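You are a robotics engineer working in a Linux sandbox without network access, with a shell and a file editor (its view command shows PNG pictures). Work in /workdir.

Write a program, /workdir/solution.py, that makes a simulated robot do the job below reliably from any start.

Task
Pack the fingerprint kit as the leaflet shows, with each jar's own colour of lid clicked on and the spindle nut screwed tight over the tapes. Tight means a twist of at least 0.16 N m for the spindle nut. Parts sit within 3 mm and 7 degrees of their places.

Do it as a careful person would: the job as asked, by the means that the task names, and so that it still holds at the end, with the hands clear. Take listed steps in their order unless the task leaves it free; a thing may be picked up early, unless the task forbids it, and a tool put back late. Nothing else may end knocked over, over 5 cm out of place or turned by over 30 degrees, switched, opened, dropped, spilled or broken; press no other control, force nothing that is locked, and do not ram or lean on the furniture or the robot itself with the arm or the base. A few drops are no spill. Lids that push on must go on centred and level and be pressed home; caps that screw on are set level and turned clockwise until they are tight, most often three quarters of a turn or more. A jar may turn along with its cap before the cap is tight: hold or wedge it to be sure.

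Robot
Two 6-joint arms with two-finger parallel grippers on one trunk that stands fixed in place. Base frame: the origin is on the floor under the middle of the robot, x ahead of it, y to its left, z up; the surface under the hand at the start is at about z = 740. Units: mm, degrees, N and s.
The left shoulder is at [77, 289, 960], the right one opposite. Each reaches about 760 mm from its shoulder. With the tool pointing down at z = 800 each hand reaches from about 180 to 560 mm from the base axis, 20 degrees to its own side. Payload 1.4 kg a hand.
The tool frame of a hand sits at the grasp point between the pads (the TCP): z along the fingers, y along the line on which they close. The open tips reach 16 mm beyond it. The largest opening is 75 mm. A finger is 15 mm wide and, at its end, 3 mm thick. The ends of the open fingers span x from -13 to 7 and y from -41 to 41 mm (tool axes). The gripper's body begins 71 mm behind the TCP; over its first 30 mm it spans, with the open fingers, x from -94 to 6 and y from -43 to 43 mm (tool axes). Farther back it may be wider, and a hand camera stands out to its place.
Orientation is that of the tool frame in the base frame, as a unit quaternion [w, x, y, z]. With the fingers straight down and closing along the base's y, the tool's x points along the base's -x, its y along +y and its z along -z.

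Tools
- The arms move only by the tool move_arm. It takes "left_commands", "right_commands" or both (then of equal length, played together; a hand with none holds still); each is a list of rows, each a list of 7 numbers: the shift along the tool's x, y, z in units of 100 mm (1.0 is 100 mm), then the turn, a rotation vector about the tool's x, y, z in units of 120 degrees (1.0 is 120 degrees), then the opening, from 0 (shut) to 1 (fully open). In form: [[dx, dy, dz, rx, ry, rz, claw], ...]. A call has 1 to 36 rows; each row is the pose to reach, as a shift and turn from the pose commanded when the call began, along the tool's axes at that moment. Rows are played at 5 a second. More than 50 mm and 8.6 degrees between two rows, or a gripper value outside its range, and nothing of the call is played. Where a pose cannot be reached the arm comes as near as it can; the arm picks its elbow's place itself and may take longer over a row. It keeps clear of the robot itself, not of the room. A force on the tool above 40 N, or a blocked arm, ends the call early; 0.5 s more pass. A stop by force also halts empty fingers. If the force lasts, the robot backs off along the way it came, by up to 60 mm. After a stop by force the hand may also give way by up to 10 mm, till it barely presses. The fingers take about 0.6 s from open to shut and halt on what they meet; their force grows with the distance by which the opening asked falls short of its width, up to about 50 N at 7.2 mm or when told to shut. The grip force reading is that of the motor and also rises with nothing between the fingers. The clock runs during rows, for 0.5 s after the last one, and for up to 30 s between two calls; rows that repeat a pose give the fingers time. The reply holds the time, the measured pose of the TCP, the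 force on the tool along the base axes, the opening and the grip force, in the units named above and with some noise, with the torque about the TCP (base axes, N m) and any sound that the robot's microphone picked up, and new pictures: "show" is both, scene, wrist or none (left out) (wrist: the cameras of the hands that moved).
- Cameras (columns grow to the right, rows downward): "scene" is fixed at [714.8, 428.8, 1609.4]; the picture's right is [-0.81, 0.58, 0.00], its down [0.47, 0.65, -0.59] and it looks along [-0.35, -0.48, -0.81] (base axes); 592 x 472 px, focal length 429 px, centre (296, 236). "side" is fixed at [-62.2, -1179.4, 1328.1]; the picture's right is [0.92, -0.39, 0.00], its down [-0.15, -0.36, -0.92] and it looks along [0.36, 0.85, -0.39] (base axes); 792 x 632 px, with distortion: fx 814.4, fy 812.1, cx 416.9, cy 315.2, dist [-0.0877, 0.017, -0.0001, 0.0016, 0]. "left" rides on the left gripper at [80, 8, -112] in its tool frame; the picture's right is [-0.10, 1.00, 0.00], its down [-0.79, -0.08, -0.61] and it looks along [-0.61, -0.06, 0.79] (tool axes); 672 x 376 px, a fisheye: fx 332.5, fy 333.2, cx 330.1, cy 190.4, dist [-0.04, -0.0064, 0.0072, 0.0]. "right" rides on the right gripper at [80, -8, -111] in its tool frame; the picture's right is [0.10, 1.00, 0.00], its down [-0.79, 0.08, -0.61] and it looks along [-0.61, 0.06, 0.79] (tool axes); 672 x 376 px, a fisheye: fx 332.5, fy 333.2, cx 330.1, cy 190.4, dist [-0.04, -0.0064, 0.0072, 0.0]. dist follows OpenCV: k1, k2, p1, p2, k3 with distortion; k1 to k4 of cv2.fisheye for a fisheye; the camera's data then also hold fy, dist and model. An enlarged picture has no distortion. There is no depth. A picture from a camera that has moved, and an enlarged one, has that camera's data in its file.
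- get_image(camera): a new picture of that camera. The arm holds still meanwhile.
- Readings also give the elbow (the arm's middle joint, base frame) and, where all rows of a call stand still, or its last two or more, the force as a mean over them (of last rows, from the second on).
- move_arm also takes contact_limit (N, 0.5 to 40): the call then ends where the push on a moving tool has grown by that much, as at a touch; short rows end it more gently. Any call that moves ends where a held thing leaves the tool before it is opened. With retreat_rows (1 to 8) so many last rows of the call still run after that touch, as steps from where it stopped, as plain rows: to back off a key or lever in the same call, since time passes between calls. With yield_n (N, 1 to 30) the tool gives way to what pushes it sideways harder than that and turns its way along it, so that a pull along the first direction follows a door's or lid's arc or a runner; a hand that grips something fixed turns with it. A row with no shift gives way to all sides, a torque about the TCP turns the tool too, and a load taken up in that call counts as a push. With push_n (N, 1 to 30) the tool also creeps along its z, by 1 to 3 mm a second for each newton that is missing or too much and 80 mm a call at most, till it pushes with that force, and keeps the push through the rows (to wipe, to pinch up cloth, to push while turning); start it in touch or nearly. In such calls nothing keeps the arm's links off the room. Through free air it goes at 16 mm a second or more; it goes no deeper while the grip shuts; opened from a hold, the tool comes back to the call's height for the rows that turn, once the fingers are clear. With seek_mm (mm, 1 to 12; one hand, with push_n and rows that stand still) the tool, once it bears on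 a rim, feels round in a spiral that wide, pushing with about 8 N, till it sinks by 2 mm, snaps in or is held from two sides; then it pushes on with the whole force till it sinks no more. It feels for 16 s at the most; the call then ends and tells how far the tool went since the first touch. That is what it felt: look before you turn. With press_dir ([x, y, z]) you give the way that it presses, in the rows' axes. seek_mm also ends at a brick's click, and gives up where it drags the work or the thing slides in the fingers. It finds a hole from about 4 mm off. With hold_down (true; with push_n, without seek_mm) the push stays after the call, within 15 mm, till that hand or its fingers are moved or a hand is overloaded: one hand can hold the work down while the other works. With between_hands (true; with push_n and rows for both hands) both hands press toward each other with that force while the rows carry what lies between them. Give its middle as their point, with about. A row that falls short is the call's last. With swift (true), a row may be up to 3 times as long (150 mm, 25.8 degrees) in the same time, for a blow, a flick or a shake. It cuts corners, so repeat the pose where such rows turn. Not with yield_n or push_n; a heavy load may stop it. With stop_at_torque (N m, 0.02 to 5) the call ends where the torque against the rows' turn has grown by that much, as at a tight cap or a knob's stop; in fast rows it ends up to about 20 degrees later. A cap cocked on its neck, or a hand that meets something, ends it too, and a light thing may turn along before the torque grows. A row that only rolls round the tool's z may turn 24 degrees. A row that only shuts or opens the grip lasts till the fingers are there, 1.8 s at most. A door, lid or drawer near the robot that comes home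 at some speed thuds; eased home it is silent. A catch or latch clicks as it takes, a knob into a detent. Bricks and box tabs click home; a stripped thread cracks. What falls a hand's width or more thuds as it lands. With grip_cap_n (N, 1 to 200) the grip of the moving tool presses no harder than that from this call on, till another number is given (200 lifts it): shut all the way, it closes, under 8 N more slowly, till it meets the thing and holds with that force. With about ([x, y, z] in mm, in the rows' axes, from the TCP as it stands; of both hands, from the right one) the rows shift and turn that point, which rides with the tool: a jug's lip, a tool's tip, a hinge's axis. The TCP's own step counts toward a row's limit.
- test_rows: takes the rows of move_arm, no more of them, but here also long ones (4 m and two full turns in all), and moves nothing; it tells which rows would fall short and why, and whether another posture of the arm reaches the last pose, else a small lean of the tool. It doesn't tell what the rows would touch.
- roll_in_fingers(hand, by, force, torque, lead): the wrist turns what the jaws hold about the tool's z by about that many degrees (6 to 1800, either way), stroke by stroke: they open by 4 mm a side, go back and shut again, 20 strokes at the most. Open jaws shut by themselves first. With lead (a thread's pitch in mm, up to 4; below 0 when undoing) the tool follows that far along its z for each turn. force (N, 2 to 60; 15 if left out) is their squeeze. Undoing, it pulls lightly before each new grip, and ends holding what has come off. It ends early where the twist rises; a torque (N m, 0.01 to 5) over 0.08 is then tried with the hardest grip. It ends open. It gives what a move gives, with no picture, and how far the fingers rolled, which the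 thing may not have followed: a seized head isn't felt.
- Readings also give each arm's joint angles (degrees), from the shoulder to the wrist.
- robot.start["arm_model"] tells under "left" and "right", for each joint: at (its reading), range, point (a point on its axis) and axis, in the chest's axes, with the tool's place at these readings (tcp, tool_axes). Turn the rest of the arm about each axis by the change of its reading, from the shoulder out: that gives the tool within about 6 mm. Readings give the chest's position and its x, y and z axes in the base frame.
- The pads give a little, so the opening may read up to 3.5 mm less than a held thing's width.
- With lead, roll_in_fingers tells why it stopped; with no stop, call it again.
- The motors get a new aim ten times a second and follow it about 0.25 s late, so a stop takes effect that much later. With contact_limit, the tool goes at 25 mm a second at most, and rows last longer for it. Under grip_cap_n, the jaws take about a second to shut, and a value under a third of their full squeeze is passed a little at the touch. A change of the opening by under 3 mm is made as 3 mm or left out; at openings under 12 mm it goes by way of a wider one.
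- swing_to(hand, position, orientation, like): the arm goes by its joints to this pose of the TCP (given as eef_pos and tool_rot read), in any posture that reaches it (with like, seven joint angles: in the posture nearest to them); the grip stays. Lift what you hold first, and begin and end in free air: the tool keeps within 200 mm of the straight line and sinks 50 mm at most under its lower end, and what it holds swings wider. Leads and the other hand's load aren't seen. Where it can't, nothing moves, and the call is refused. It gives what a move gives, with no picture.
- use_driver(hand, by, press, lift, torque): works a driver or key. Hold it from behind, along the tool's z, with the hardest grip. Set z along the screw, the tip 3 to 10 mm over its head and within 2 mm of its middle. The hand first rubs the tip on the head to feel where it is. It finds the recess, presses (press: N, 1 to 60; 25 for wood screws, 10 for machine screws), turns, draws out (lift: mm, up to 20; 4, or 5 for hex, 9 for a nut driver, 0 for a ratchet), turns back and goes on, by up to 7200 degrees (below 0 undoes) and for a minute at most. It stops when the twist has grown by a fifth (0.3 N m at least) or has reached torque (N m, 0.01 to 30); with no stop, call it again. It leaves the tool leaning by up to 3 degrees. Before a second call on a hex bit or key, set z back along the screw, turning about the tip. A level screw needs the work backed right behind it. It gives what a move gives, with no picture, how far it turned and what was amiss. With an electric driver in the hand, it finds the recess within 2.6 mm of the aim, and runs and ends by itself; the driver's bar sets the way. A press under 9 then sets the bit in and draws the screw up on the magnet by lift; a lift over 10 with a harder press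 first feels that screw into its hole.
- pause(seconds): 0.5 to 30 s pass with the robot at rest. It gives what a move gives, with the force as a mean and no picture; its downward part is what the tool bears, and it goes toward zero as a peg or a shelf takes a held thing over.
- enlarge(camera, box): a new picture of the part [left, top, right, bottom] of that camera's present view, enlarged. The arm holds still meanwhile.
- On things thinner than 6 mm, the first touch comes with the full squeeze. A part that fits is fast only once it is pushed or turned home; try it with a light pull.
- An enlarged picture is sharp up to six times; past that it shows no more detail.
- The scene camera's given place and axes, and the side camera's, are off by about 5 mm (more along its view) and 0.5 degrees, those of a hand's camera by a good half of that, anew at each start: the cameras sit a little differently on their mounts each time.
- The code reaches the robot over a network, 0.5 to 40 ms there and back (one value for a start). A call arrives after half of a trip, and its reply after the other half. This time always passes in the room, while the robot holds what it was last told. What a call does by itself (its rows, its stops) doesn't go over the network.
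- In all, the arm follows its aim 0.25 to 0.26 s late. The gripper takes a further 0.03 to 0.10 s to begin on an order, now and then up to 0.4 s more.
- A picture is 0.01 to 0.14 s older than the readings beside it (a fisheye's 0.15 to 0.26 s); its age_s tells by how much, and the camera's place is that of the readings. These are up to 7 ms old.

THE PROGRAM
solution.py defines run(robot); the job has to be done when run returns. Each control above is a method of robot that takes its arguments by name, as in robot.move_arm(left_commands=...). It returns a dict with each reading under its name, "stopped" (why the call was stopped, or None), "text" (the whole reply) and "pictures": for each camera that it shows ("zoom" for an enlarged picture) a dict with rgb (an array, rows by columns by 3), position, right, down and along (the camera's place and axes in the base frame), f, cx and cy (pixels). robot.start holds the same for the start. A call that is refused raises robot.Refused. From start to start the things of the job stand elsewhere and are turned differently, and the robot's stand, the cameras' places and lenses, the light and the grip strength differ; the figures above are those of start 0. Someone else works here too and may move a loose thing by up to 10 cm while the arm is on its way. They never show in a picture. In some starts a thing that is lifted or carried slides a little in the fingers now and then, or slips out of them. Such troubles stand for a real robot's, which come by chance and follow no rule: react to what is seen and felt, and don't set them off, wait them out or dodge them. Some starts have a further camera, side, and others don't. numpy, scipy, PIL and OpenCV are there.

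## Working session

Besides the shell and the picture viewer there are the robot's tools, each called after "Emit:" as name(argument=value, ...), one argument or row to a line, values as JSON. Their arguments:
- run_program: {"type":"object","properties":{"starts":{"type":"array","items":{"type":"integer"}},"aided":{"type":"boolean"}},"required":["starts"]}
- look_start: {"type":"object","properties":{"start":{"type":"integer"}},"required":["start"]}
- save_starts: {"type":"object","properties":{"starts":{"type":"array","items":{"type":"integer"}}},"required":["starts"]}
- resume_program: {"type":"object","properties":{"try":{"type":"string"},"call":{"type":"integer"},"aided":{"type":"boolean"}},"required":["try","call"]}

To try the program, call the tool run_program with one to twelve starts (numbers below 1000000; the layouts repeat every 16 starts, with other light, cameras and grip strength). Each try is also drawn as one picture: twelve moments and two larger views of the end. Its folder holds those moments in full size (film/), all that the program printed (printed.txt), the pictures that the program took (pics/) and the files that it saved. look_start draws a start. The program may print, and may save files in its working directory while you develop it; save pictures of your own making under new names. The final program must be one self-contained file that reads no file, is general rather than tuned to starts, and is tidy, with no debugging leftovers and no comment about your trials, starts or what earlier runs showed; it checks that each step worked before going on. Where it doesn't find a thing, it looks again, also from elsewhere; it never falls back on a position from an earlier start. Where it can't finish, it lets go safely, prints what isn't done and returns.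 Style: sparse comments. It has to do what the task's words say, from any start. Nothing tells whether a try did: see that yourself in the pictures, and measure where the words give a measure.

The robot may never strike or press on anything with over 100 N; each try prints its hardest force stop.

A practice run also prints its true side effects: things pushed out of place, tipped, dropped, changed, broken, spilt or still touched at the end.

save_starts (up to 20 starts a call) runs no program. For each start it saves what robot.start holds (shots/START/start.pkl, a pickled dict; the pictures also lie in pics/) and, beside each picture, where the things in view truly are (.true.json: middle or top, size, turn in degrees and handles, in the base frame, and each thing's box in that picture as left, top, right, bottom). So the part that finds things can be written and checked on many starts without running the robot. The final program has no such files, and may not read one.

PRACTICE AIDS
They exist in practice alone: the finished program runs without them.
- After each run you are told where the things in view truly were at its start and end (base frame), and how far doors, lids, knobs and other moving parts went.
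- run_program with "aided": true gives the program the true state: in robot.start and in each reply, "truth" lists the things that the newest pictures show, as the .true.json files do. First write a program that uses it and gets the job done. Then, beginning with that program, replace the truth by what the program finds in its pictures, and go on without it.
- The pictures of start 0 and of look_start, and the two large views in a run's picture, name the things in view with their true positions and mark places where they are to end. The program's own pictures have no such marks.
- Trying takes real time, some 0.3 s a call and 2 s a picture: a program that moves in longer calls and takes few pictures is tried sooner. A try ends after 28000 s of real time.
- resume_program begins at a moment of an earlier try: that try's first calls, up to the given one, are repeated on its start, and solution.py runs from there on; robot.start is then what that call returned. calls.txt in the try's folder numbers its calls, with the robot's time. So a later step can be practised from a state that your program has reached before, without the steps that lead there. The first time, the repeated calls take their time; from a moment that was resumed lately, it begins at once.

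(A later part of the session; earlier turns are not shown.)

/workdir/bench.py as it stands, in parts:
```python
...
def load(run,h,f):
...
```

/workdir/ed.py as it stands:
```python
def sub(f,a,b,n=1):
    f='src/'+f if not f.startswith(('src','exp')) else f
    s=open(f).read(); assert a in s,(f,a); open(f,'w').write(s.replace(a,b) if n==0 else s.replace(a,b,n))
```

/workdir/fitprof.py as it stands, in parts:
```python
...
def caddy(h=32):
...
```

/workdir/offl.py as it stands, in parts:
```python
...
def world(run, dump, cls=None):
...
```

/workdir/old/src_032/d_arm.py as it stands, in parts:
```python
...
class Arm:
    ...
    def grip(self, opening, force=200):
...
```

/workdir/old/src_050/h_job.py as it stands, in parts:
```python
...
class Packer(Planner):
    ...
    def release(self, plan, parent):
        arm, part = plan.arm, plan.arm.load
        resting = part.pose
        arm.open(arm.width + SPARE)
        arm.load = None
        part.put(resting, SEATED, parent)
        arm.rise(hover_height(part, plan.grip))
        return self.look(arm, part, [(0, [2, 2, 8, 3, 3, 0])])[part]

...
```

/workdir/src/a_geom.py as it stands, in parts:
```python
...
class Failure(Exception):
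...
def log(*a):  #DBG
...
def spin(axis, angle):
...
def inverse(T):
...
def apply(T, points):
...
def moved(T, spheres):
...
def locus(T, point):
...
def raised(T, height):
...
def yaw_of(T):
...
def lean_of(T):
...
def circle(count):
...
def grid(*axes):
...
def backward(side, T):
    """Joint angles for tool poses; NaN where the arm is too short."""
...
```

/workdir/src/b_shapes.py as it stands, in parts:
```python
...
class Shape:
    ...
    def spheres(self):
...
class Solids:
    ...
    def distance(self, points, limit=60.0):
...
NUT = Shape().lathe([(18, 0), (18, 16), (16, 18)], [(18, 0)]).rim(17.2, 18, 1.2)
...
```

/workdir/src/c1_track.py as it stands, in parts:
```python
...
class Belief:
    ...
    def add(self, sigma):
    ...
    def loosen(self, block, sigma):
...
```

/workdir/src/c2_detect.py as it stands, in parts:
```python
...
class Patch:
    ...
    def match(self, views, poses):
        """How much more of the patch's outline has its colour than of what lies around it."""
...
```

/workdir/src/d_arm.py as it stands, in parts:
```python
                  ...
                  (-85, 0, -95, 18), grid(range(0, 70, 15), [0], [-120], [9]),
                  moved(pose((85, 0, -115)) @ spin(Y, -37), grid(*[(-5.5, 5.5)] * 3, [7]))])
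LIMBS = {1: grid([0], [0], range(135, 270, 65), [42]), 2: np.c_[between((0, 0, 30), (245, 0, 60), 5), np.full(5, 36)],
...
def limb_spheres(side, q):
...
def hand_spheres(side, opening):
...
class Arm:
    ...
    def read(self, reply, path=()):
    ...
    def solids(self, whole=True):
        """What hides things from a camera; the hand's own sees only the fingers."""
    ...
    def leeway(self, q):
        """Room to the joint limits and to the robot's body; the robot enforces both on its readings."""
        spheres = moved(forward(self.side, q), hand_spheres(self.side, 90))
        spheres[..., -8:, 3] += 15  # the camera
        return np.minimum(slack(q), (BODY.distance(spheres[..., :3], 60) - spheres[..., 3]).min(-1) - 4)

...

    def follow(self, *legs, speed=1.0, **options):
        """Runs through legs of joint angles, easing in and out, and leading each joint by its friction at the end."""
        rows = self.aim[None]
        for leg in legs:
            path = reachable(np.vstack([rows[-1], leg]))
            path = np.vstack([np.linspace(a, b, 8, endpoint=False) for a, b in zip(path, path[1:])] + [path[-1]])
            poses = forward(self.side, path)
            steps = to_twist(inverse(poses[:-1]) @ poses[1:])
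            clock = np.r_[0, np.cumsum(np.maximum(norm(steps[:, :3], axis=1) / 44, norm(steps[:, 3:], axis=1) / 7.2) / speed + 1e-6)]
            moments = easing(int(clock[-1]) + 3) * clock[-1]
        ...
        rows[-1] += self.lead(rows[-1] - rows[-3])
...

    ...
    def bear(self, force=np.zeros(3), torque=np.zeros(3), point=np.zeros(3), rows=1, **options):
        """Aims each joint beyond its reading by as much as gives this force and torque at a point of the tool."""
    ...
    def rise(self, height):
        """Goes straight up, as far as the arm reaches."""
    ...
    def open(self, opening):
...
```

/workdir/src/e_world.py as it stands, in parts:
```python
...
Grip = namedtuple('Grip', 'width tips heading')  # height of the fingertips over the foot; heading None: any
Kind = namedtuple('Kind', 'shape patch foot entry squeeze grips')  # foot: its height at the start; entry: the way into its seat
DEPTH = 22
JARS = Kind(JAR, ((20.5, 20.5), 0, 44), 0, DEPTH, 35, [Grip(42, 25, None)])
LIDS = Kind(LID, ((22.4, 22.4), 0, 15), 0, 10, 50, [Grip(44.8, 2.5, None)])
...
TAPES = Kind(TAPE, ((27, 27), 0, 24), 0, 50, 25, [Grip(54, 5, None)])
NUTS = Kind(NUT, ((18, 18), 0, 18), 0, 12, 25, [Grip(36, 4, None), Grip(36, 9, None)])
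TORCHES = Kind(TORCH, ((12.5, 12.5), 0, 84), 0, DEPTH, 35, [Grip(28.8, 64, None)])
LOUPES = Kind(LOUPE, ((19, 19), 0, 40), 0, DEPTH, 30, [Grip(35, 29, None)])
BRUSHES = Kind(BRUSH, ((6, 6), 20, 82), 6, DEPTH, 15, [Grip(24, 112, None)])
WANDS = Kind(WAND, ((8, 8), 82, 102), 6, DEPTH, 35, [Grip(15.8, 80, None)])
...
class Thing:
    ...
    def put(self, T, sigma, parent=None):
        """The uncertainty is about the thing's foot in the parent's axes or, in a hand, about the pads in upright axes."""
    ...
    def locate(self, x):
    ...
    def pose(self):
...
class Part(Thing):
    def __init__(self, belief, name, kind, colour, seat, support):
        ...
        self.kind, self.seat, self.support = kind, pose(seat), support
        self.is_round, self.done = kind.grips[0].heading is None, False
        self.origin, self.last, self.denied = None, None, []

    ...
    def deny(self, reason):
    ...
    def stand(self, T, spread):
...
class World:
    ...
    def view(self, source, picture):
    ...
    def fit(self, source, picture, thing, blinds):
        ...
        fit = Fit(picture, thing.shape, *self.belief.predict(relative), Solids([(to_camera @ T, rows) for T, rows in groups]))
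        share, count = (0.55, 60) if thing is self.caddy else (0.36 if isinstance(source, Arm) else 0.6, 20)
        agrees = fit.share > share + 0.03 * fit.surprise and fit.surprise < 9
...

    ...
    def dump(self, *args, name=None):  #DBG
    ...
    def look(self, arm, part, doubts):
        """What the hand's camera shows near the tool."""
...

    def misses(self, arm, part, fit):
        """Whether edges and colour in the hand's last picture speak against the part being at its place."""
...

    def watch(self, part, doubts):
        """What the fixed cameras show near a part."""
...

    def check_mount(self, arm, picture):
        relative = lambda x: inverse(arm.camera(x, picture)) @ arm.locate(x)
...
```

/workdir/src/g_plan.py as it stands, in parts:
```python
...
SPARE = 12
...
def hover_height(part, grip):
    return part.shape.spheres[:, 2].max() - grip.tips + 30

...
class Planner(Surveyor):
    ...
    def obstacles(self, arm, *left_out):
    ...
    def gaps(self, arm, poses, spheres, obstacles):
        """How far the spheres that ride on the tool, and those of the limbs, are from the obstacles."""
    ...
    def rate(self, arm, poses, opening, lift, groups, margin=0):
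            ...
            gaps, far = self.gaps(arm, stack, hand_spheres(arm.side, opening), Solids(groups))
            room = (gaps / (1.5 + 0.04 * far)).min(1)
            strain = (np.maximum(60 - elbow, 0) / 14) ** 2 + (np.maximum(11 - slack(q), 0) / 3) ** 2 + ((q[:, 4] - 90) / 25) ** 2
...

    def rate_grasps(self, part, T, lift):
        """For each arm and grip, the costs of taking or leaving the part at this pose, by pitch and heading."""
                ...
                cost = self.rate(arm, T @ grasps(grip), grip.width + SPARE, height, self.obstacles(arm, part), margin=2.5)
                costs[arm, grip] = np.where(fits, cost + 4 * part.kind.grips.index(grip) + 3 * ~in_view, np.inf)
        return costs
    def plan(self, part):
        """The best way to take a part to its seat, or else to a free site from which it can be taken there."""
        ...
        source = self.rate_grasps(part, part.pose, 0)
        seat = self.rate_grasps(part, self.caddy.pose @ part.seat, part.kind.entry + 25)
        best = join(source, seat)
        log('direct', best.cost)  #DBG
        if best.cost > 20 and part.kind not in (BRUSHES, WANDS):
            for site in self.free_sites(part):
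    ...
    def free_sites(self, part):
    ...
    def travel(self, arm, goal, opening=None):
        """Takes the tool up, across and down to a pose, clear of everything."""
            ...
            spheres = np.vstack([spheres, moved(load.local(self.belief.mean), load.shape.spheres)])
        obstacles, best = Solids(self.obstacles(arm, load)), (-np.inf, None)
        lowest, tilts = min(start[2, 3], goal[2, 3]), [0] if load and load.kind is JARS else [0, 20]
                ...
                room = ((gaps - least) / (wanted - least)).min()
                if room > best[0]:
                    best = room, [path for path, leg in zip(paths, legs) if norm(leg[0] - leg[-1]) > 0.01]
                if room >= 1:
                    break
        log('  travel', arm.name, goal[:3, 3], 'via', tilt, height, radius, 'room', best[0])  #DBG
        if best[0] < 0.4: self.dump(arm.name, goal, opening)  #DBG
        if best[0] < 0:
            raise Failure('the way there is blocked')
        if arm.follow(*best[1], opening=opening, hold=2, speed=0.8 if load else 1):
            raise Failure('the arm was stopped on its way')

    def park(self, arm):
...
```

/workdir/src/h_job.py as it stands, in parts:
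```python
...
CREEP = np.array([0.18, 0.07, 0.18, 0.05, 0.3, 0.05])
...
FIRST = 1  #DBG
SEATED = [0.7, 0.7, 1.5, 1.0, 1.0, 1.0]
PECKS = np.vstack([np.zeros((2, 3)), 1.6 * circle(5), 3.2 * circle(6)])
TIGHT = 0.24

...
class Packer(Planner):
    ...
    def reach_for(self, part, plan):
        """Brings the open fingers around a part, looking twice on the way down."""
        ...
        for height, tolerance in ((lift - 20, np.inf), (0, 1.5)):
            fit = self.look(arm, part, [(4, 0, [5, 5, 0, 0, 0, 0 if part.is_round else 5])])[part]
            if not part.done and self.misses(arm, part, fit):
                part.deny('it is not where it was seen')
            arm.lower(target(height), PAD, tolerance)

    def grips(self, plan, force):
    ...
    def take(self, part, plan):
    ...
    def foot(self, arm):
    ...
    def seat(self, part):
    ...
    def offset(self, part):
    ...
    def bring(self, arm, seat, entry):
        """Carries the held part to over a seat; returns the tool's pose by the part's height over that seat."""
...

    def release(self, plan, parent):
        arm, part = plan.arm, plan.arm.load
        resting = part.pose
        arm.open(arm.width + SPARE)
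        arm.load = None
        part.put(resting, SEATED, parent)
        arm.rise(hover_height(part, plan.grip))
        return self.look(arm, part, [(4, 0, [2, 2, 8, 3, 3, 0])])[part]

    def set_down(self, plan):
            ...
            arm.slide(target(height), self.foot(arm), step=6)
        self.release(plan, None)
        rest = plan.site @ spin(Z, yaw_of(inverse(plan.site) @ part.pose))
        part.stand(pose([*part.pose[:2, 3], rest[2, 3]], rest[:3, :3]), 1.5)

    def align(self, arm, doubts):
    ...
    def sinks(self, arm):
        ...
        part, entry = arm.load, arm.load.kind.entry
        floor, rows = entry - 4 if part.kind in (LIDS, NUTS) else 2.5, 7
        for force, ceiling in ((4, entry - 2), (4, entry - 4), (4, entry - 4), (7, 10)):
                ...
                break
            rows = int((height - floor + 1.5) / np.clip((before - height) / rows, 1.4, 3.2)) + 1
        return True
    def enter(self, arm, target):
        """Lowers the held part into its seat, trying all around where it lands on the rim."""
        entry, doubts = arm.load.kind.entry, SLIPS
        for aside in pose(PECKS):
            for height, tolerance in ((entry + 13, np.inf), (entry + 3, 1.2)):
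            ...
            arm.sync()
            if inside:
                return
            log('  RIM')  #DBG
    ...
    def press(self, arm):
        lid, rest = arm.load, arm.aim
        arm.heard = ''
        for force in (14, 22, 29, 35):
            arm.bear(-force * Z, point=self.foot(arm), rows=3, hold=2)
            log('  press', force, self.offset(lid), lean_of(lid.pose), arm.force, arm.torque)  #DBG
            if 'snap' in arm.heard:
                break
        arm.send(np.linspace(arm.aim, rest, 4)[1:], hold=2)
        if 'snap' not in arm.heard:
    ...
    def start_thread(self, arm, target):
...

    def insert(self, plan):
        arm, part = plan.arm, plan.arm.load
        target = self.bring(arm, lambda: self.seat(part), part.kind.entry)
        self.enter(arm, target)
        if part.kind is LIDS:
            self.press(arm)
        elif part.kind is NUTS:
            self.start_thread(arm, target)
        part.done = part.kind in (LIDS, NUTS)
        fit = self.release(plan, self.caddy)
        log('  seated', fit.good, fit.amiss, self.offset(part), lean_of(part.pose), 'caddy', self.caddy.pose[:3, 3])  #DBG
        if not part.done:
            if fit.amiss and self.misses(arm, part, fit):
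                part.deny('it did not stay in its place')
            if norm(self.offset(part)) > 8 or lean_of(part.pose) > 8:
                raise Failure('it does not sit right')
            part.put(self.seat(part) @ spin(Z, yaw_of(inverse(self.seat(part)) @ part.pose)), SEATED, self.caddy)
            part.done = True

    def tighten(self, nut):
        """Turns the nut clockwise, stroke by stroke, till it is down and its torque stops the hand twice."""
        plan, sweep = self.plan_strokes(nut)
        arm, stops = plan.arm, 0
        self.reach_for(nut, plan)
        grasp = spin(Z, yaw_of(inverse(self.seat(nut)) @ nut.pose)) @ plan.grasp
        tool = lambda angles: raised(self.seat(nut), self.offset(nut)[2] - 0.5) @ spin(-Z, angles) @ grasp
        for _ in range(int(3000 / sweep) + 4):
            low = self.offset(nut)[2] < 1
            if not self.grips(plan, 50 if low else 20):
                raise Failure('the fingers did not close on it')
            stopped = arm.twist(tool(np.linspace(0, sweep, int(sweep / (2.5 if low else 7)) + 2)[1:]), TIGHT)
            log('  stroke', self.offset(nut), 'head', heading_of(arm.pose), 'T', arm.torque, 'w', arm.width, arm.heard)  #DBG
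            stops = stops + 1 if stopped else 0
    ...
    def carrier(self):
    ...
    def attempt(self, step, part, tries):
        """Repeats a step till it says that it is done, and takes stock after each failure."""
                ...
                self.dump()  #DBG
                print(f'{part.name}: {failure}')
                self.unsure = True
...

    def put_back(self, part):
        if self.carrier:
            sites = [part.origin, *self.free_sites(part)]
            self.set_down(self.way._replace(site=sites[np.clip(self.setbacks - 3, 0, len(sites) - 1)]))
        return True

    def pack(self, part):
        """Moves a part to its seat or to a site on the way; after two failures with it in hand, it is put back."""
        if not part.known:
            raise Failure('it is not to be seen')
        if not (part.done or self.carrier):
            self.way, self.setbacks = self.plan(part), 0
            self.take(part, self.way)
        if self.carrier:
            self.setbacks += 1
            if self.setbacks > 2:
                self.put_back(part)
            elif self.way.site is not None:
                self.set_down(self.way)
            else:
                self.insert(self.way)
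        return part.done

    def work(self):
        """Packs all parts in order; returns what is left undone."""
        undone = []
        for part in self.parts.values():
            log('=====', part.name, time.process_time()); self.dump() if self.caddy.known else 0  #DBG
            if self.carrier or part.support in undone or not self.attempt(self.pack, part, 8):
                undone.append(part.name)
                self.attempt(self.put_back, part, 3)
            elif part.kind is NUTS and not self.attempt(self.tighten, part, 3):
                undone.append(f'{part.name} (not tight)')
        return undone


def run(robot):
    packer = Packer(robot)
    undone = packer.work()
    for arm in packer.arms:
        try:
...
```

View /workdir/v/m.png

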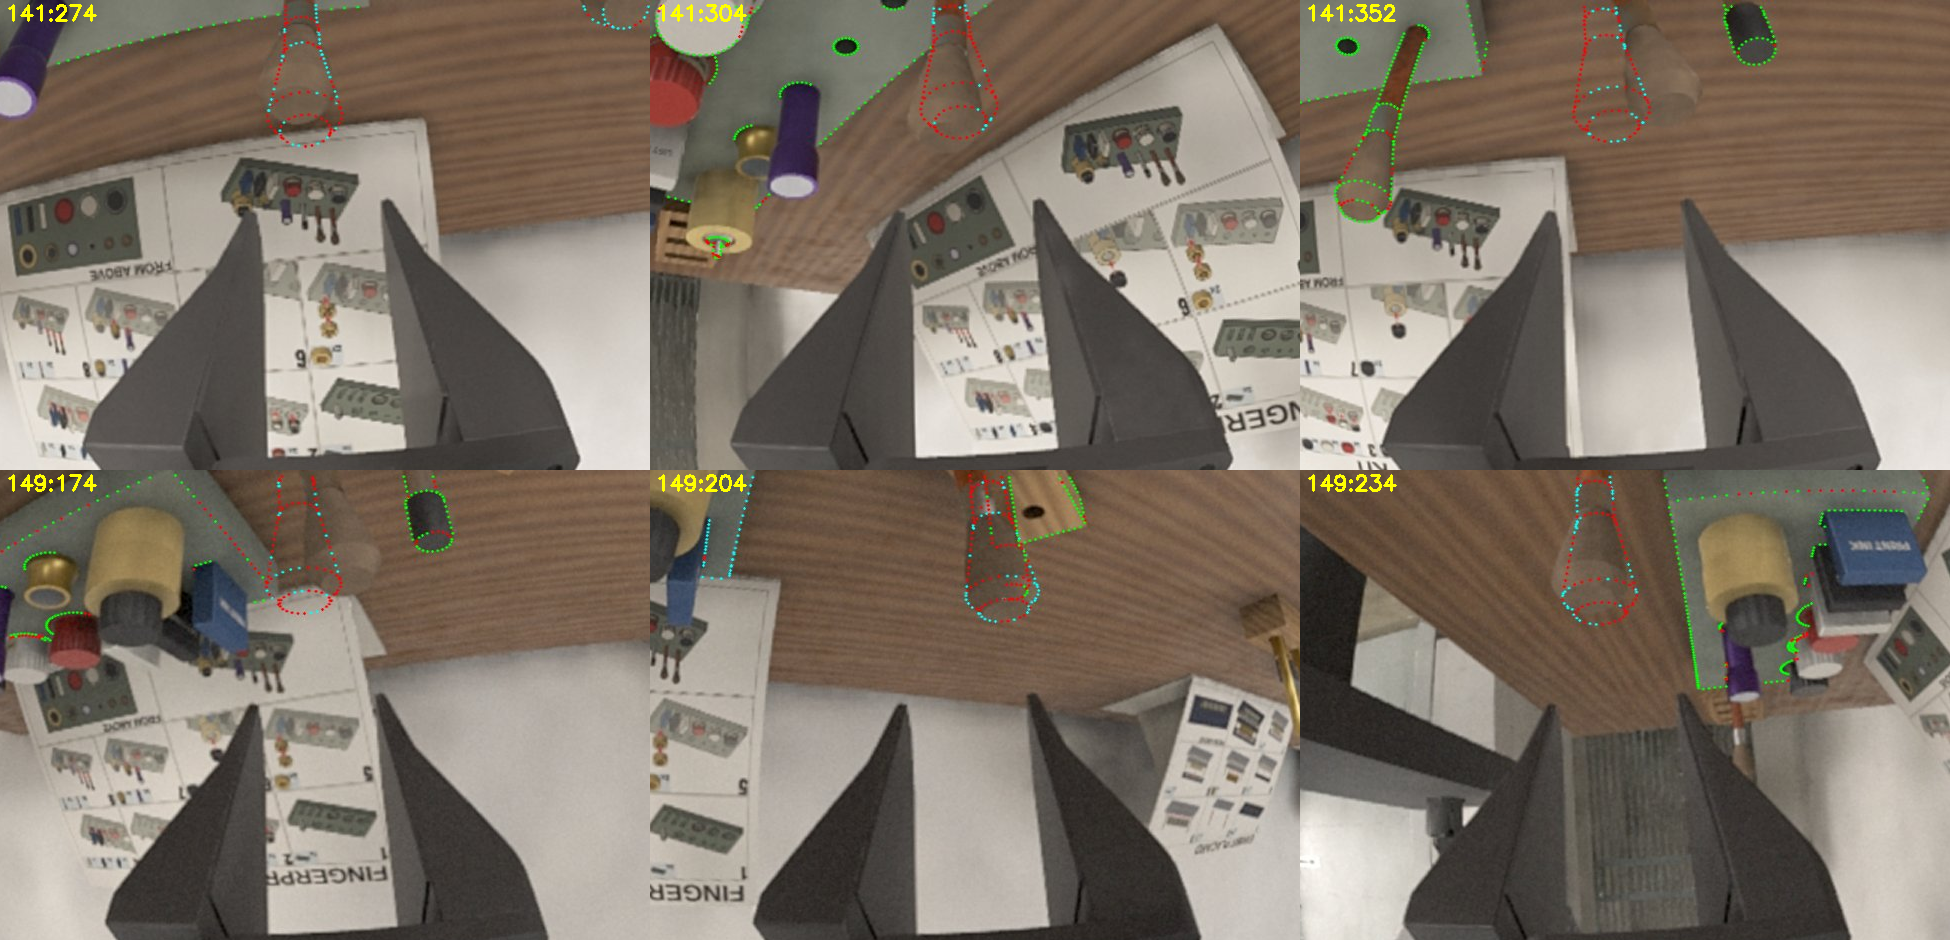

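```bash
cd /workdir && python3 - <<'E'
import pickle,glob
for s in (149,141,120,151):
    last=None
    for f in sorted(glob.glob(f'runs/050_start{s}/[hd]*.pkl'),key=lambda f:f.split('/')[-1][1:]):
        d=pickle.load(open(f,'rb'));t=d['world'].get('truth')
        if t is None: continue
        for x in t:
            if 'brush' in x['name'] and 'stand' not in x['name'] and x['centre'][2]<821:
                key=(tuple(x['centre']),x['tilt'])
                last=last or set()
                if key not in last: print(s,f[-8:-4],x['name'],*key);last.add(key)
E
grep -il "brush" runs/050_start149/* | head; ls runs/050_start149 | grep -v "pkl\|jpg"
```

```text
149 h037 powder brush (507.0, 330.0, 813.0) 0
149 h037 powder brush (453.0, 242.0, 813.0) 0
149 h079 powder brush (450.0, 248.0, 813.0) 8
149 d173 powder brush (511.0, -138.0, 819.0) 0
149 d277 powder brush (510.0, -97.0, 819.0) 0
141 h037 powder brush (560.0, 398.0, 813.0) 0
141 h037 powder brush (558.0, 294.0, 813.0) 0
141 d274 powder brush (585.0, 193.0, 819.0) 5
141 d343 powder brush (585.0, 194.0, 819.0) 5
141 d352 powder brush (555.0, 302.0, 813.0) 8
141 h504 powder brush (558.0, 302.0, 813.0) 8
120 h037 powder brush (435.0, 313.0, 813.0) 0
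120 h037 powder brush (402.0, 215.0, 813.0) 0
120 d173 powder brush (334.0, -192.0, 819.0) 0
120 d185 powder brush (318.0, -151.0, 819.0) 1
151 h037 powder brush (446.0, 255.0, 813.0) 0
151 h037 powder brush (452.0, 151.0, 813.0) 0
151 d213 powder brush (349.0, -228.0, 819.0) 1
151 d223 powder brush (345.0, -187.0, 819.0) 0
151 d223 powder brush (350.0, -228.0, 819.0) 0
runs/050_start149/d040.pkl
runs/050_start149/d046.pkl
runs/050_start149/d052.pkl
runs/050_start149/d062.pkl
runs/050_start149/d076.pkl
runs/050_start149/d082.pkl
runs/050_start149/d088.pkl
runs/050_start149/d100.pkl
runs/050_start149/d112.pkl
runs/050_start149/d118.pkl
calls.txt
film
film.png
log.txt
pics
printed.txt
solution.pygrep: runs/050_start149/film: Is a directory
```

```bash
cd /workdir; python3 - <<'E'
import re
n=0;last=None
for l in open('runs/050_start149/log.txt'):
    if l.startswith('   shot'): n=l.split()[1]
    if l.startswith(('=====','plan','  travel','  RIM','  gripped','  bring')) and 36<int(n)<80: print(n,l.strip()[:150])
    if 'REPLY' in l and 'truth' in l and 36<int(n)<80:
        m=re.findall(r"'powder brush', 'centre': \[(45[^\]]*)\][^}]*'tilt': (\d+)",l)
        if m and m!=last: print('   ***',n,m);last=m
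E
```

```text
37 bring 1 18.58 18.03 [ 18.46  44.7  102.67 -20.33  90.5   -0.49]
37 travel right [ 583.98 -124.75  836.62] via 0.00 854.55 540.00 room 1.17
   *** 37 [('453.0, 242.0, 813.0', '0')]
40 ===== white jar 39.71
40 plan white jar 14.28 left Grip(width=42, tips=25, heading=None) pitch 45.00 heading 48.00 site None q [-22.14  15.97 154.28 -29.57 108.76  18.65]
40 travel right [ 208.27 -399.16 1047.11] via 0.00 841.14 540.00 room 1.13
40 travel left [333.33 460.74 831.44] via 0.00 831.44 800.00 room 2.09
42 gripped 40.60
43 bring 1 7.98 -36.04 [33.28 66.95 53.09 17.29 88.15 -1.89]
43 travel left [586.23 -51.11 839.99] via 0.00 885.63 280.00 room 1.15
46 ===== red jar 43.73
46 plan red jar 14.21 left Grip(width=42, tips=25, heading=None) pitch 46.25 heading 0.00 site None q [-4.13 67.3  56.18 12.51 87.68 -3.04]
46 travel left [692.   343.54 831.14] via 20.00 1106.14 280.00 room 0.95
48 gripped 40.70
49 bring 1 5.19 -30.33 [28.58 57.37 72.87  5.3  89.33 -1.59]
49 travel left [587.36  11.94 840.85] via 0.00 1108.61 280.00 room 0.85
52 ===== black lid 51.08
52 plan black lid 21.34 left Grip(width=44.8, tips=2.5, heading=None) pitch 51.25 heading -12.00 site None q [ -9.71  52.05  97.52 -16.36  73.86 -14.12]
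52 travel left [603.08 360.04 799.44] via 20.00 1099.44 280.00 room 0.91
54 gripped 42.80
55 bring 1 8.52 -36.48 [38.6  74.08 39.41 16.94 91.55  1.45]
55 travel left [ 587.43 -117.54  841.36] via 20.00 1110.74 280.00 room 0.77
59 RIM
62 ===== white lid 69.16
62 plan white lid 12.67 right Grip(width=44.8, tips=2.5, heading=None) pitch 32.50 heading 60.00 site None q [66.08 63.69 60.79 21.6  92.7   4.89]
62 travel left [ 208.96  411.79 1055.37] via 0.00 846.97 800.00 room 1.70
62 travel right [307.05 233.81 801.45] via 0.00 801.45 800.00 room 1.39
64 gripped 42.50
65 bring 1 3.05 23.26 [24.27 56.74 63.35 25.49 90.07  0.75]
65 travel right [589.64 -58.99 842.75] via 0.00 837.53 440.00 room 1.16
67 RIM
69 RIM
71 RIM
73 RIM
76 ===== red lid 73.98
76 plan red lid 14.45 left Grip(width=44.8, tips=2.5, heading=None) pitch 38.75 heading 12.00 site None q [  8.81  58.84  74.3   12.38 103.41  16.26]
76 travel right [ 208.61 -399.28 1047.37] via 0.00 851.42 800.00 room 1.81
76 travel left [621.93 242.11 801.05] via 20.00 1101.05 280.00 room 0.68
   *** 76 [('450.0, 248.0, 813.0', '8')]
78 gripped 43.30
79 bring 1 4.04 -30.65 [28.45 61.98 56.57 24.89 89.04 -1.87]
79 travel left [588.86  11.28 841.75] via 20.00 1111.69 280.00 room 0.59
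```

```bash
cd /workdir && cat > t47.py <<'E'
from offl import *
w=world('050_start149','d076.pkl');os.chdir('/tmp')
part=w.parts['red lid'];plan=w.plan(part);arm=plan.arm
class Stop(Exception): pass
def follow(*legs,**k):
    global Q;Q=np.vstack(legs);raise Stop
arm.follow=follow;arm.sync=lambda:0
try: w.travel(arm,raised(part.pose@plan.grasp,hover_height(part,plan.grip)),57)
except Stop: pass
b=w.parts['inner brush'];S=Solids([(b.pose,b.shape.solids)]);sp=hand_spheres(1,57);print(b.pose[:3,3],len(sp))
P=list(arm.locate(w.belief.mean,Q))+[raised(part.pose@plan.grasp,h) for h in(20,10,0)]
for T in P:
    al=np.vstack([moved(T,sp),limb_spheres(1,backward(1,T))]);g=S.distance(al[:,:3],200)-al[:,3];i=g.argmin()
    if g[i]<60: print(T[:3,3],'gap %.1f'%g[i],i-len(sp),al[i],'tool',apply(inverse(T),al[i:i+1,:3]))
E
python3 t47.py; ls runs/050_start149/pics | sed -n '150,175p' | tr '\n' ' '
```

```text
direct 14.44
plan red lid 14.44 left Grip(width=44.8, tips=2.5, heading=None) pitch 38.75 heading 12.00 site None q [  8.81  58.84  74.3   12.38 103.41  16.26]
  travel left [621.93 242.11 800.05] via 20.00 1100.05 280.00 room 0.66
[455.19 243.68 746.02] 87
[621.93 242.11 910.05] gap 57.6 -1 [487.78 227.4  939.91   7.  ] tool [[  86.08   13.5  -107.3 ]]
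[621.93 242.11 900.05] gap 48.2 -2 [477.35 225.19 932.62   7.  ] tool [[  92.7    13.5  -116.08]]
[621.93 242.11 890.05] gap 38.8 -2 [477.35 225.19 922.62   7.  ] tool [[  92.7    13.5  -116.08]]
[621.93 242.11 880.05] gap 29.6 -2 [477.35 225.19 912.62   7.  ] tool [[  92.7    13.5  -116.08]]
[621.93 242.11 870.05] gap 21.1 -2 [477.35 225.19 902.62   7.  ] tool [[  92.7    13.5  -116.08]]
[621.93 242.11 860.05] gap 13.9 -2 [477.35 225.19 892.62   7.  ] tool [[  92.7    13.5  -116.08]]
[621.93 242.11 850.05] gap 9.9 -2 [477.35 225.19 882.62   7.  ] tool [[  92.7    13.5  -116.08]]
[621.93 242.11 840.05] gap 9.7 -2 [477.35 225.19 872.62   7.  ] tool [[  92.7    13.5  -116.08]]
[621.93 242.11 830.05] gap 9.7 -2 [477.35 225.19 862.62   7.  ] tool [[  92.7    13.5  -116.08]]
[621.93 242.11 820.05] gap 10.9 -2 [477.35 225.19 852.62   7.  ] tool [[  92.7    13.5  -116.08]]
[621.93 242.11 810.05] gap 12.3 -2 [477.35 225.19 842.62   7.  ] tool [[  92.7    13.5  -116.08]]
[621.93 242.11 800.05] gap 14.0 -6 [480.   225.75 843.28   7.  ] tool [[  83.92   13.5  -122.7 ]]
[621.93 242.11 778.55] gap 15.8 -2 [477.35 225.19 811.12   7.  ] tool [[  92.7    13.5  -116.08]]
[621.93 242.11 768.55] gap 15.8 -2 [477.35 225.19 801.12   7.  ] tool [[  92.7    13.5  -116.08]]
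[621.93 242.11 758.55] gap 15.8 -2 [477.35 225.19 791.12   7.  ] tool [[  92.7    13.5  -116.08]]
292_right.png 294_right.json 294_right.png 299_right.json 299_right.png 302_right.json 302_right.png 304_right.json 304_right.png 316_right.json 316_right.png 319_right.json 319_right.png 321_right.json 321_right.png 325_right.json 325_right.png 329_right.json 329_right.png 331_right.json 331_right.png 335_right.json 335_right.png 340_left.json 340_left.png 342_left.json 
```

```bash
cd /workdir && python3 - <<'E'
from ed import sub
# arm
sub('d_arm.py', "grid(*[(-5.5, 5.5)] * 3, [7]))", "grid(*[(-5.5, 5.5)] * 3, [9]))")
sub('d_arm.py', "spheres[..., -8:, 3] += 15  # the camera", "spheres[..., -8:, 3] += 13  # the camera")
sub('d_arm.py', "def follow(self, *legs, speed=1.0, **options):", "def follow(self, *legs, speeds=(1.0,), **options):")
sub('d_arm.py', "        for leg in legs:\n            path = reachable", "        for leg, speed in zip(legs, speeds):\n            path = reachable")
# planner
sub('g_plan.py', "(1.5 + 0.04 * far)", "(1.5 + 0.05 * far)")
sub('g_plan.py', "def rate_grasps(self, part, T, lift):", "def rate_grasps(self, part, T, lift, second_grip=4):")
sub('g_plan.py', "cost + 4 * part.kind.grips.index(grip)", "cost + second_grip * part.kind.grips.index(grip)")
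sub('g_plan.py', "part.kind.entry + 25)\n        best = join", "part.kind.entry + 25, 20 if part.kind is NUTS else 6)\n        best = join")
sub('g_plan.py', "obstacles, best = Solids(self.obstacles(arm, load)), (-np.inf, None)", "obstacles, options = Solids(self.obstacles(arm, load)), []")
sub('g_plan.py', '''                if room > best[0]:
                    best = room, [path for path, leg in zip(paths, legs) if norm(leg[0] - leg[-1]) > 0.01]
                if room >= 1:
                    break
        log('  travel', arm.name, goal[:3, 3], 'via', tilt, height, radius, 'room', best[0])  #DBG
        if best[0] < 0.4: self.dump(arm.name, goal, opening)  #DBG
        if best[0] < 0:
            raise Failure('the way there is blocked')
        if arm.follow(*best[1], opening=opening, hold=2, speed=0.8 if load else 1):
''','''                speeds = np.clip(gaps.min((1, 2)) / 30, 0.45, 0.8 if load else 1)
                steps = [(path, speed) for path, speed, leg in zip(paths, speeds, legs) if norm(leg[0] - leg[-1]) > 0.01]
                options += [(min(room, 1) - height / 1500, steps)] * int(room >= 0)
                if room >= 0: options[-1] += (tilt, height, radius, room, speeds)  #DBG
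                if room >= 1:
                    break
        if not options:
            self.dump(arm.name, goal, opening)  #DBG
            raise Failure('the way there is blocked')
        paths, speeds = zip(*max(options, key=lambda option: option[0])[1])
        log('  travel', arm.name, goal[:3, 3], 'via', *max(options, key=lambda option: option[0])[2:])  #DBG
        if arm.follow(*paths, speeds=speeds, opening=opening, hold=2):
''')
# world
sub('e_world.py', "NUTS = Kind(NUT, ((18, 18), 0, 18), 0, 12, 25,", "NUTS = Kind(NUT, ((18, 18), 0, 18), 0, 12, 50,")
sub('e_world.py', "6, DEPTH, 15, [Grip(24", "6, DEPTH, 22, [Grip(24")
sub('e_world.py', "        share, count = (0.55, 60)", "        fit.source = source\n        share, count = (0.55, 60)")
s=open('src/e_world.py').read()
a=s.index("    def misses(self");b=s.index("    def watch(self")
s=s[:a]+s[b:]
open('src/e_world.py','w').write(s)
sub('e_world.py', "    def check_mount(", '''    def confirm(self, part, doubts, arm=None):
        """Measures a part anew; false if edges and colour speak against its being there. The hand's camera is asked first."""
        fits = [self.look(arm, part, doubts)[part]] if arm else []
        plain = lambda: any(fit.good and fit.share > 0.5 for fit in fits)
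        if not plain():
            fits += [seen[part] for seen in self.watch(part, doubts)]
        fits = [fit for fit in fits if fit.size >= 20]
        if not fits or plain():
            return True
        colour = part.patch.match([self.view(fit.source, fit.picture) for fit in fits], part.pose[None])[0]
        log('  colour', colour, 'share', [round(float(fit.share), 2) for fit in fits], [fit.size for fit in fits])  #DBG
        return max(fit.share + 0.1 * fit.good for fit in fits) + max(colour, 0) / 2 > 0.55

    def check_mount(''')
# job
sub('h_job.py', '''SEATED = [0.7, 0.7, 1.5, 1.0, 1.0, 1.0]
PECKS = np.vstack([np.zeros((2, 3)), 1.6 * circle(5), 3.2 * circle(6)])
''','''SEATED = [0.6, 0.6, 0.4, 0.7, 0.7, 1.0]
STUCK = [(7, np.r_[height * Z, 0, 0, 0], [1.2, 1.2, 2, 2.5, 2.5, 1.5]) for height in (6, 11, 16, 22)]
LEANS = [(4, np.r_[0, 0, 0, turn], [1, 1, 0.3, 2, 2, 0]) for turn in 6 * circle(6)]
PECKS = np.vstack([np.zeros((2, 3)), 1.6 * circle(5)])
''')
sub('h_job.py', '''            fit = self.look(arm, part, [(4, 0, [5, 5, 0, 0, 0, 0 if part.is_round else 5])])[part]
            if not part.done and self.misses(arm, part, fit):
                part.deny('it is not where it was seen')
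''','''            doubts = [(4, 0, [5, 5, 0, 0, 0, 0 if part.is_round else 5])] + LEANS * part.is_slim
            if not self.confirm(part, doubts, arm) and not part.done:
                part.deny('it is not where it was seen')
''')
sub('e_world.py', "self.is_round, self.done = kind.grips[0].heading is None, False", "self.is_round, self.is_slim, self.done = kind.grips[0].heading is None, kind in (BRUSHES, WANDS), False\n        self.middle = kind.shape.solids[:, [2, 5]].sum(1).max() / 2 * Z")
sub('g_plan.py', "part.kind not in (BRUSHES, WANDS)", "not part.is_slim")
sub('g_plan.py', "return part.shape.spheres[:, 2].max() - grip.tips + 30", "return 2 * part.middle[2] - grip.tips + 30")
sub('h_job.py', '''    def release(self, plan, parent):
        arm, part = plan.arm, plan.arm.load
        resting = part.pose
        arm.open(arm.width + SPARE)
        arm.load = None
        part.put(resting, SEATED, parent)
        arm.rise(hover_height(part, plan.grip))
        return self.look(arm, part, [(0, [2, 2, 8, 3, 3, 0])])[part]
'''.replace("[(0, [2, 2, 8","[(4, 0, [2, 2, 8"),'''    def release(self, plan, rest, parent=None):
        """Lets go of the held part where it comes to rest, turned as it is."""
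        arm, part = plan.arm, plan.arm.load
        rest = rest @ spin(Z, yaw_of(inverse(rest) @ part.pose))
        arm.open(arm.width + SPARE)
        arm.load = None
        part.put(rest, SEATED, parent)
        arm.rise(hover_height(part, plan.grip))
''')
sub('h_job.py', '''        self.release(plan, None)
        rest = plan.site @ spin(Z, yaw_of(inverse(plan.site) @ part.pose))
        part.stand(pose([*part.pose[:2, 3], rest[2, 3]], rest[:3, :3]), 1.5)
''','''        self.release(plan, pose([*part.pose[:2, 3], plan.site[2, 3]], plan.site[:3, :3]))
        part.stand(part.pose, 1.5)
        if not self.confirm(part, [(4, 0, [4, 4, 0, 0, 0, 0])], arm):
            part.deny('it did not stay where it was put')
''')
sub('h_job.py', "entry - 4 if part.kind in (LIDS, NUTS) else 2.5, 7", "entry - 4 if part.kind in (LIDS, NUTS) else 4.5, 7")
sub('h_job.py', "int((height - floor + 1.5) / np.clip", "int((height - floor + 1) / np.clip")
sub('h_job.py', "for aside in pose(PECKS):", "for aside in pose(self.setbacks * PECKS):")
sub('h_job.py', "            if inside:\n", "            if inside or 'snap' in arm.heard:\n")
sub('h_job.py', '''        arm.heard = ''
        for force in (14, 22, 29, 35):
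            arm.bear(-force * Z, point=self.foot(arm), rows=3, hold=2)
            log('  press', force, self.offset(lid), lean_of(lid.pose), arm.force, arm.torque)  #DBG
            if 'snap' in arm.heard:
                break
''','''        for force in (14, 22, 29, 35):
            if 'snap' not in arm.heard:
                arm.bear(-force * Z, point=self.foot(arm), rows=3, hold=2)
                log('  press', force, self.offset(lid), lean_of(lid.pose), arm.force, arm.torque)  #DBG
''')
s=open('src/h_job.py').read()
a=s.index("    def insert(self, plan):");b=s.index("    def tighten(self")
s=s[:a]+'''    def insert(self, plan):
        arm, part = plan.arm, plan.arm.load
        target, arm.heard = self.bring(arm, lambda: self.seat(part), part.kind.entry), ''
        try:
            self.enter(arm, target)
            if part.kind is LIDS:
                self.press(arm)
            elif part.kind is NUTS:
                self.start_thread(arm, target)
        except (Failure, self.robot.Refused):
            if not (part.kind is LIDS and 'snap' in arm.heard):
                raise
        self.release(plan, raised(self.seat(part), self.offset(part)[2] * (part.kind is NUTS)), self.caddy)
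        part.done = True
        if part.kind is NUTS:
            self.belief.loosen(part.block, [0, 0, 1.5, 0, 0, 0])
        if part.kind is not LIDS:
            self.inspect(part, arm)

    def inspect(self, part, arm=None):
        """Makes sure that a packed part sits in its place."""
        part.done = False
        if not self.confirm(part, STUCK + LEANS * part.is_slim, arm):
            part.deny('it did not stay in its place')
        T = inverse(self.seat(part)) @ part.pose
        *aside, height = locus(T, part.middle) - part.middle
        log('  seated', part.name, np.r_[aside, height], lean_of(T), 'caddy', self.caddy.pose[:3, 3])  #DBG
        if norm(aside) > 2.7 or height > (12 if part.kind is NUTS else 3.5) or lean_of(T) > 6:
            raise Failure('it does not sit right')
        part.done = True

'''+s[b:]
a=s.index("    def put_back(self");b=s.index("def run(robot)")
s=s[:a]+'''    def put_back(self, part):
        """Sets the held part down where it came from or elsewhere; at the last, without trusting what was seen of it in the hand."""
        if self.carrier:
            self.setbacks += 1
            if self.setbacks > 5:
                part.put(self.carrier.pose @ inverse(self.way.grasp), CREEP, self.carrier)
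            sites = [part.origin, *self.free_sites(part)]
            self.set_down(self.way._replace(site=sites[max(self.setbacks - 3, 0) % 3 % len(sites)]))
        return True

    def pack(self, part):
        """Moves a part to its seat or to a site on the way; after two failures with it in hand, it is put back."""
        if not part.known:
            raise Failure('it is not to be seen')
        if not (part.done or self.carrier):
            self.way, self.setbacks = self.plan(part), 0
            self.take(part, self.way)
        if self.carrier and self.setbacks < 2:
            self.setbacks += 1
            (self.insert if self.way.site is None else self.set_down)(self.way)
        self.put_back(part)
        return part.done and (part.kind is not NUTS or self.tighten(part))

    def recheck(self, part):
        if part.done:
            for arm in self.arms:
                self.park(arm)
            self.inspect(part)
        return part.done or self.pack(part)

    def work(self):
        """Packs all parts in order, then checks those that stand loose once more; returns what is left undone."""
        undone, parts = [], list(self.parts.values())
        loose = [part for part in parts if part.kind not in (JARS, LIDS, TAPES, NUTS)]
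        for step, part in [(self.pack, part) for part in parts] + [(self.recheck, part) for part in loose]:
            log('=====', part.name, time.process_time()); self.dump() if self.caddy.known else 0  #DBG
            if part.name not in undone and (self.carrier or part.support in undone or not self.attempt(step, part, 9)):
                undone.append(part.name)
                self.attempt(self.put_back, self.carrier and self.carrier.load, 4)
        return undone


'''+s[b:]
open('src/h_job.py','w').write(s)
sub('h_job.py', '''        self.reach_for(nut, plan)
        grasp = spin''','''        self.reach_for(nut, plan)
        if norm(self.offset(nut)[:2]) > 4 or lean_of(nut.pose) > 8:
            nut.done = False
            raise Failure('it has come off its thread')
        grasp = spin''')
sub('h_job.py', "print(f'{part.name}: {failure}')", "print(f'{part.name}: {failure}')")
E
grep -n "misses\|speed=" src/*.py; sed -n '/def attempt/,/return False/p' src/h_job.py
```

```text
src/c1_track.py:122:        misses = offsets - rates @ step
src/c1_track.py:124:        self.pose, self.pull = self.guess @ from_twist(state), rates.T[:6] @ (weights * misses)
src/c1_track.py:125:        self.rows, self.hits = rows, (abs(misses) < 2.5 * noise) & (strength > self.FAINT)
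    def attempt(self, step, part, tries):
        """Repeats a step till it says that it is done, and takes stock after each failure."""
        for arm in self.arms:
            arm.snags.clear()
        for _ in range(tries):
            try:
                if self.unsure:
                    self.take_stock()
                self.venture = None
                if step(part):
                    return True
            except (Failure, ValueError, self.robot.Refused) as failure:
                log('FAILURE', part.name, failure, __import__('traceback').format_exc() if isinstance(failure, ValueError) else '')  #DBG
                self.dump()  #DBG
                print(f'{part.name}: {failure}')
                self.unsure = True
                if self.venture:
                    self.venture[0].snags.append(self.venture[1])
        return False
```

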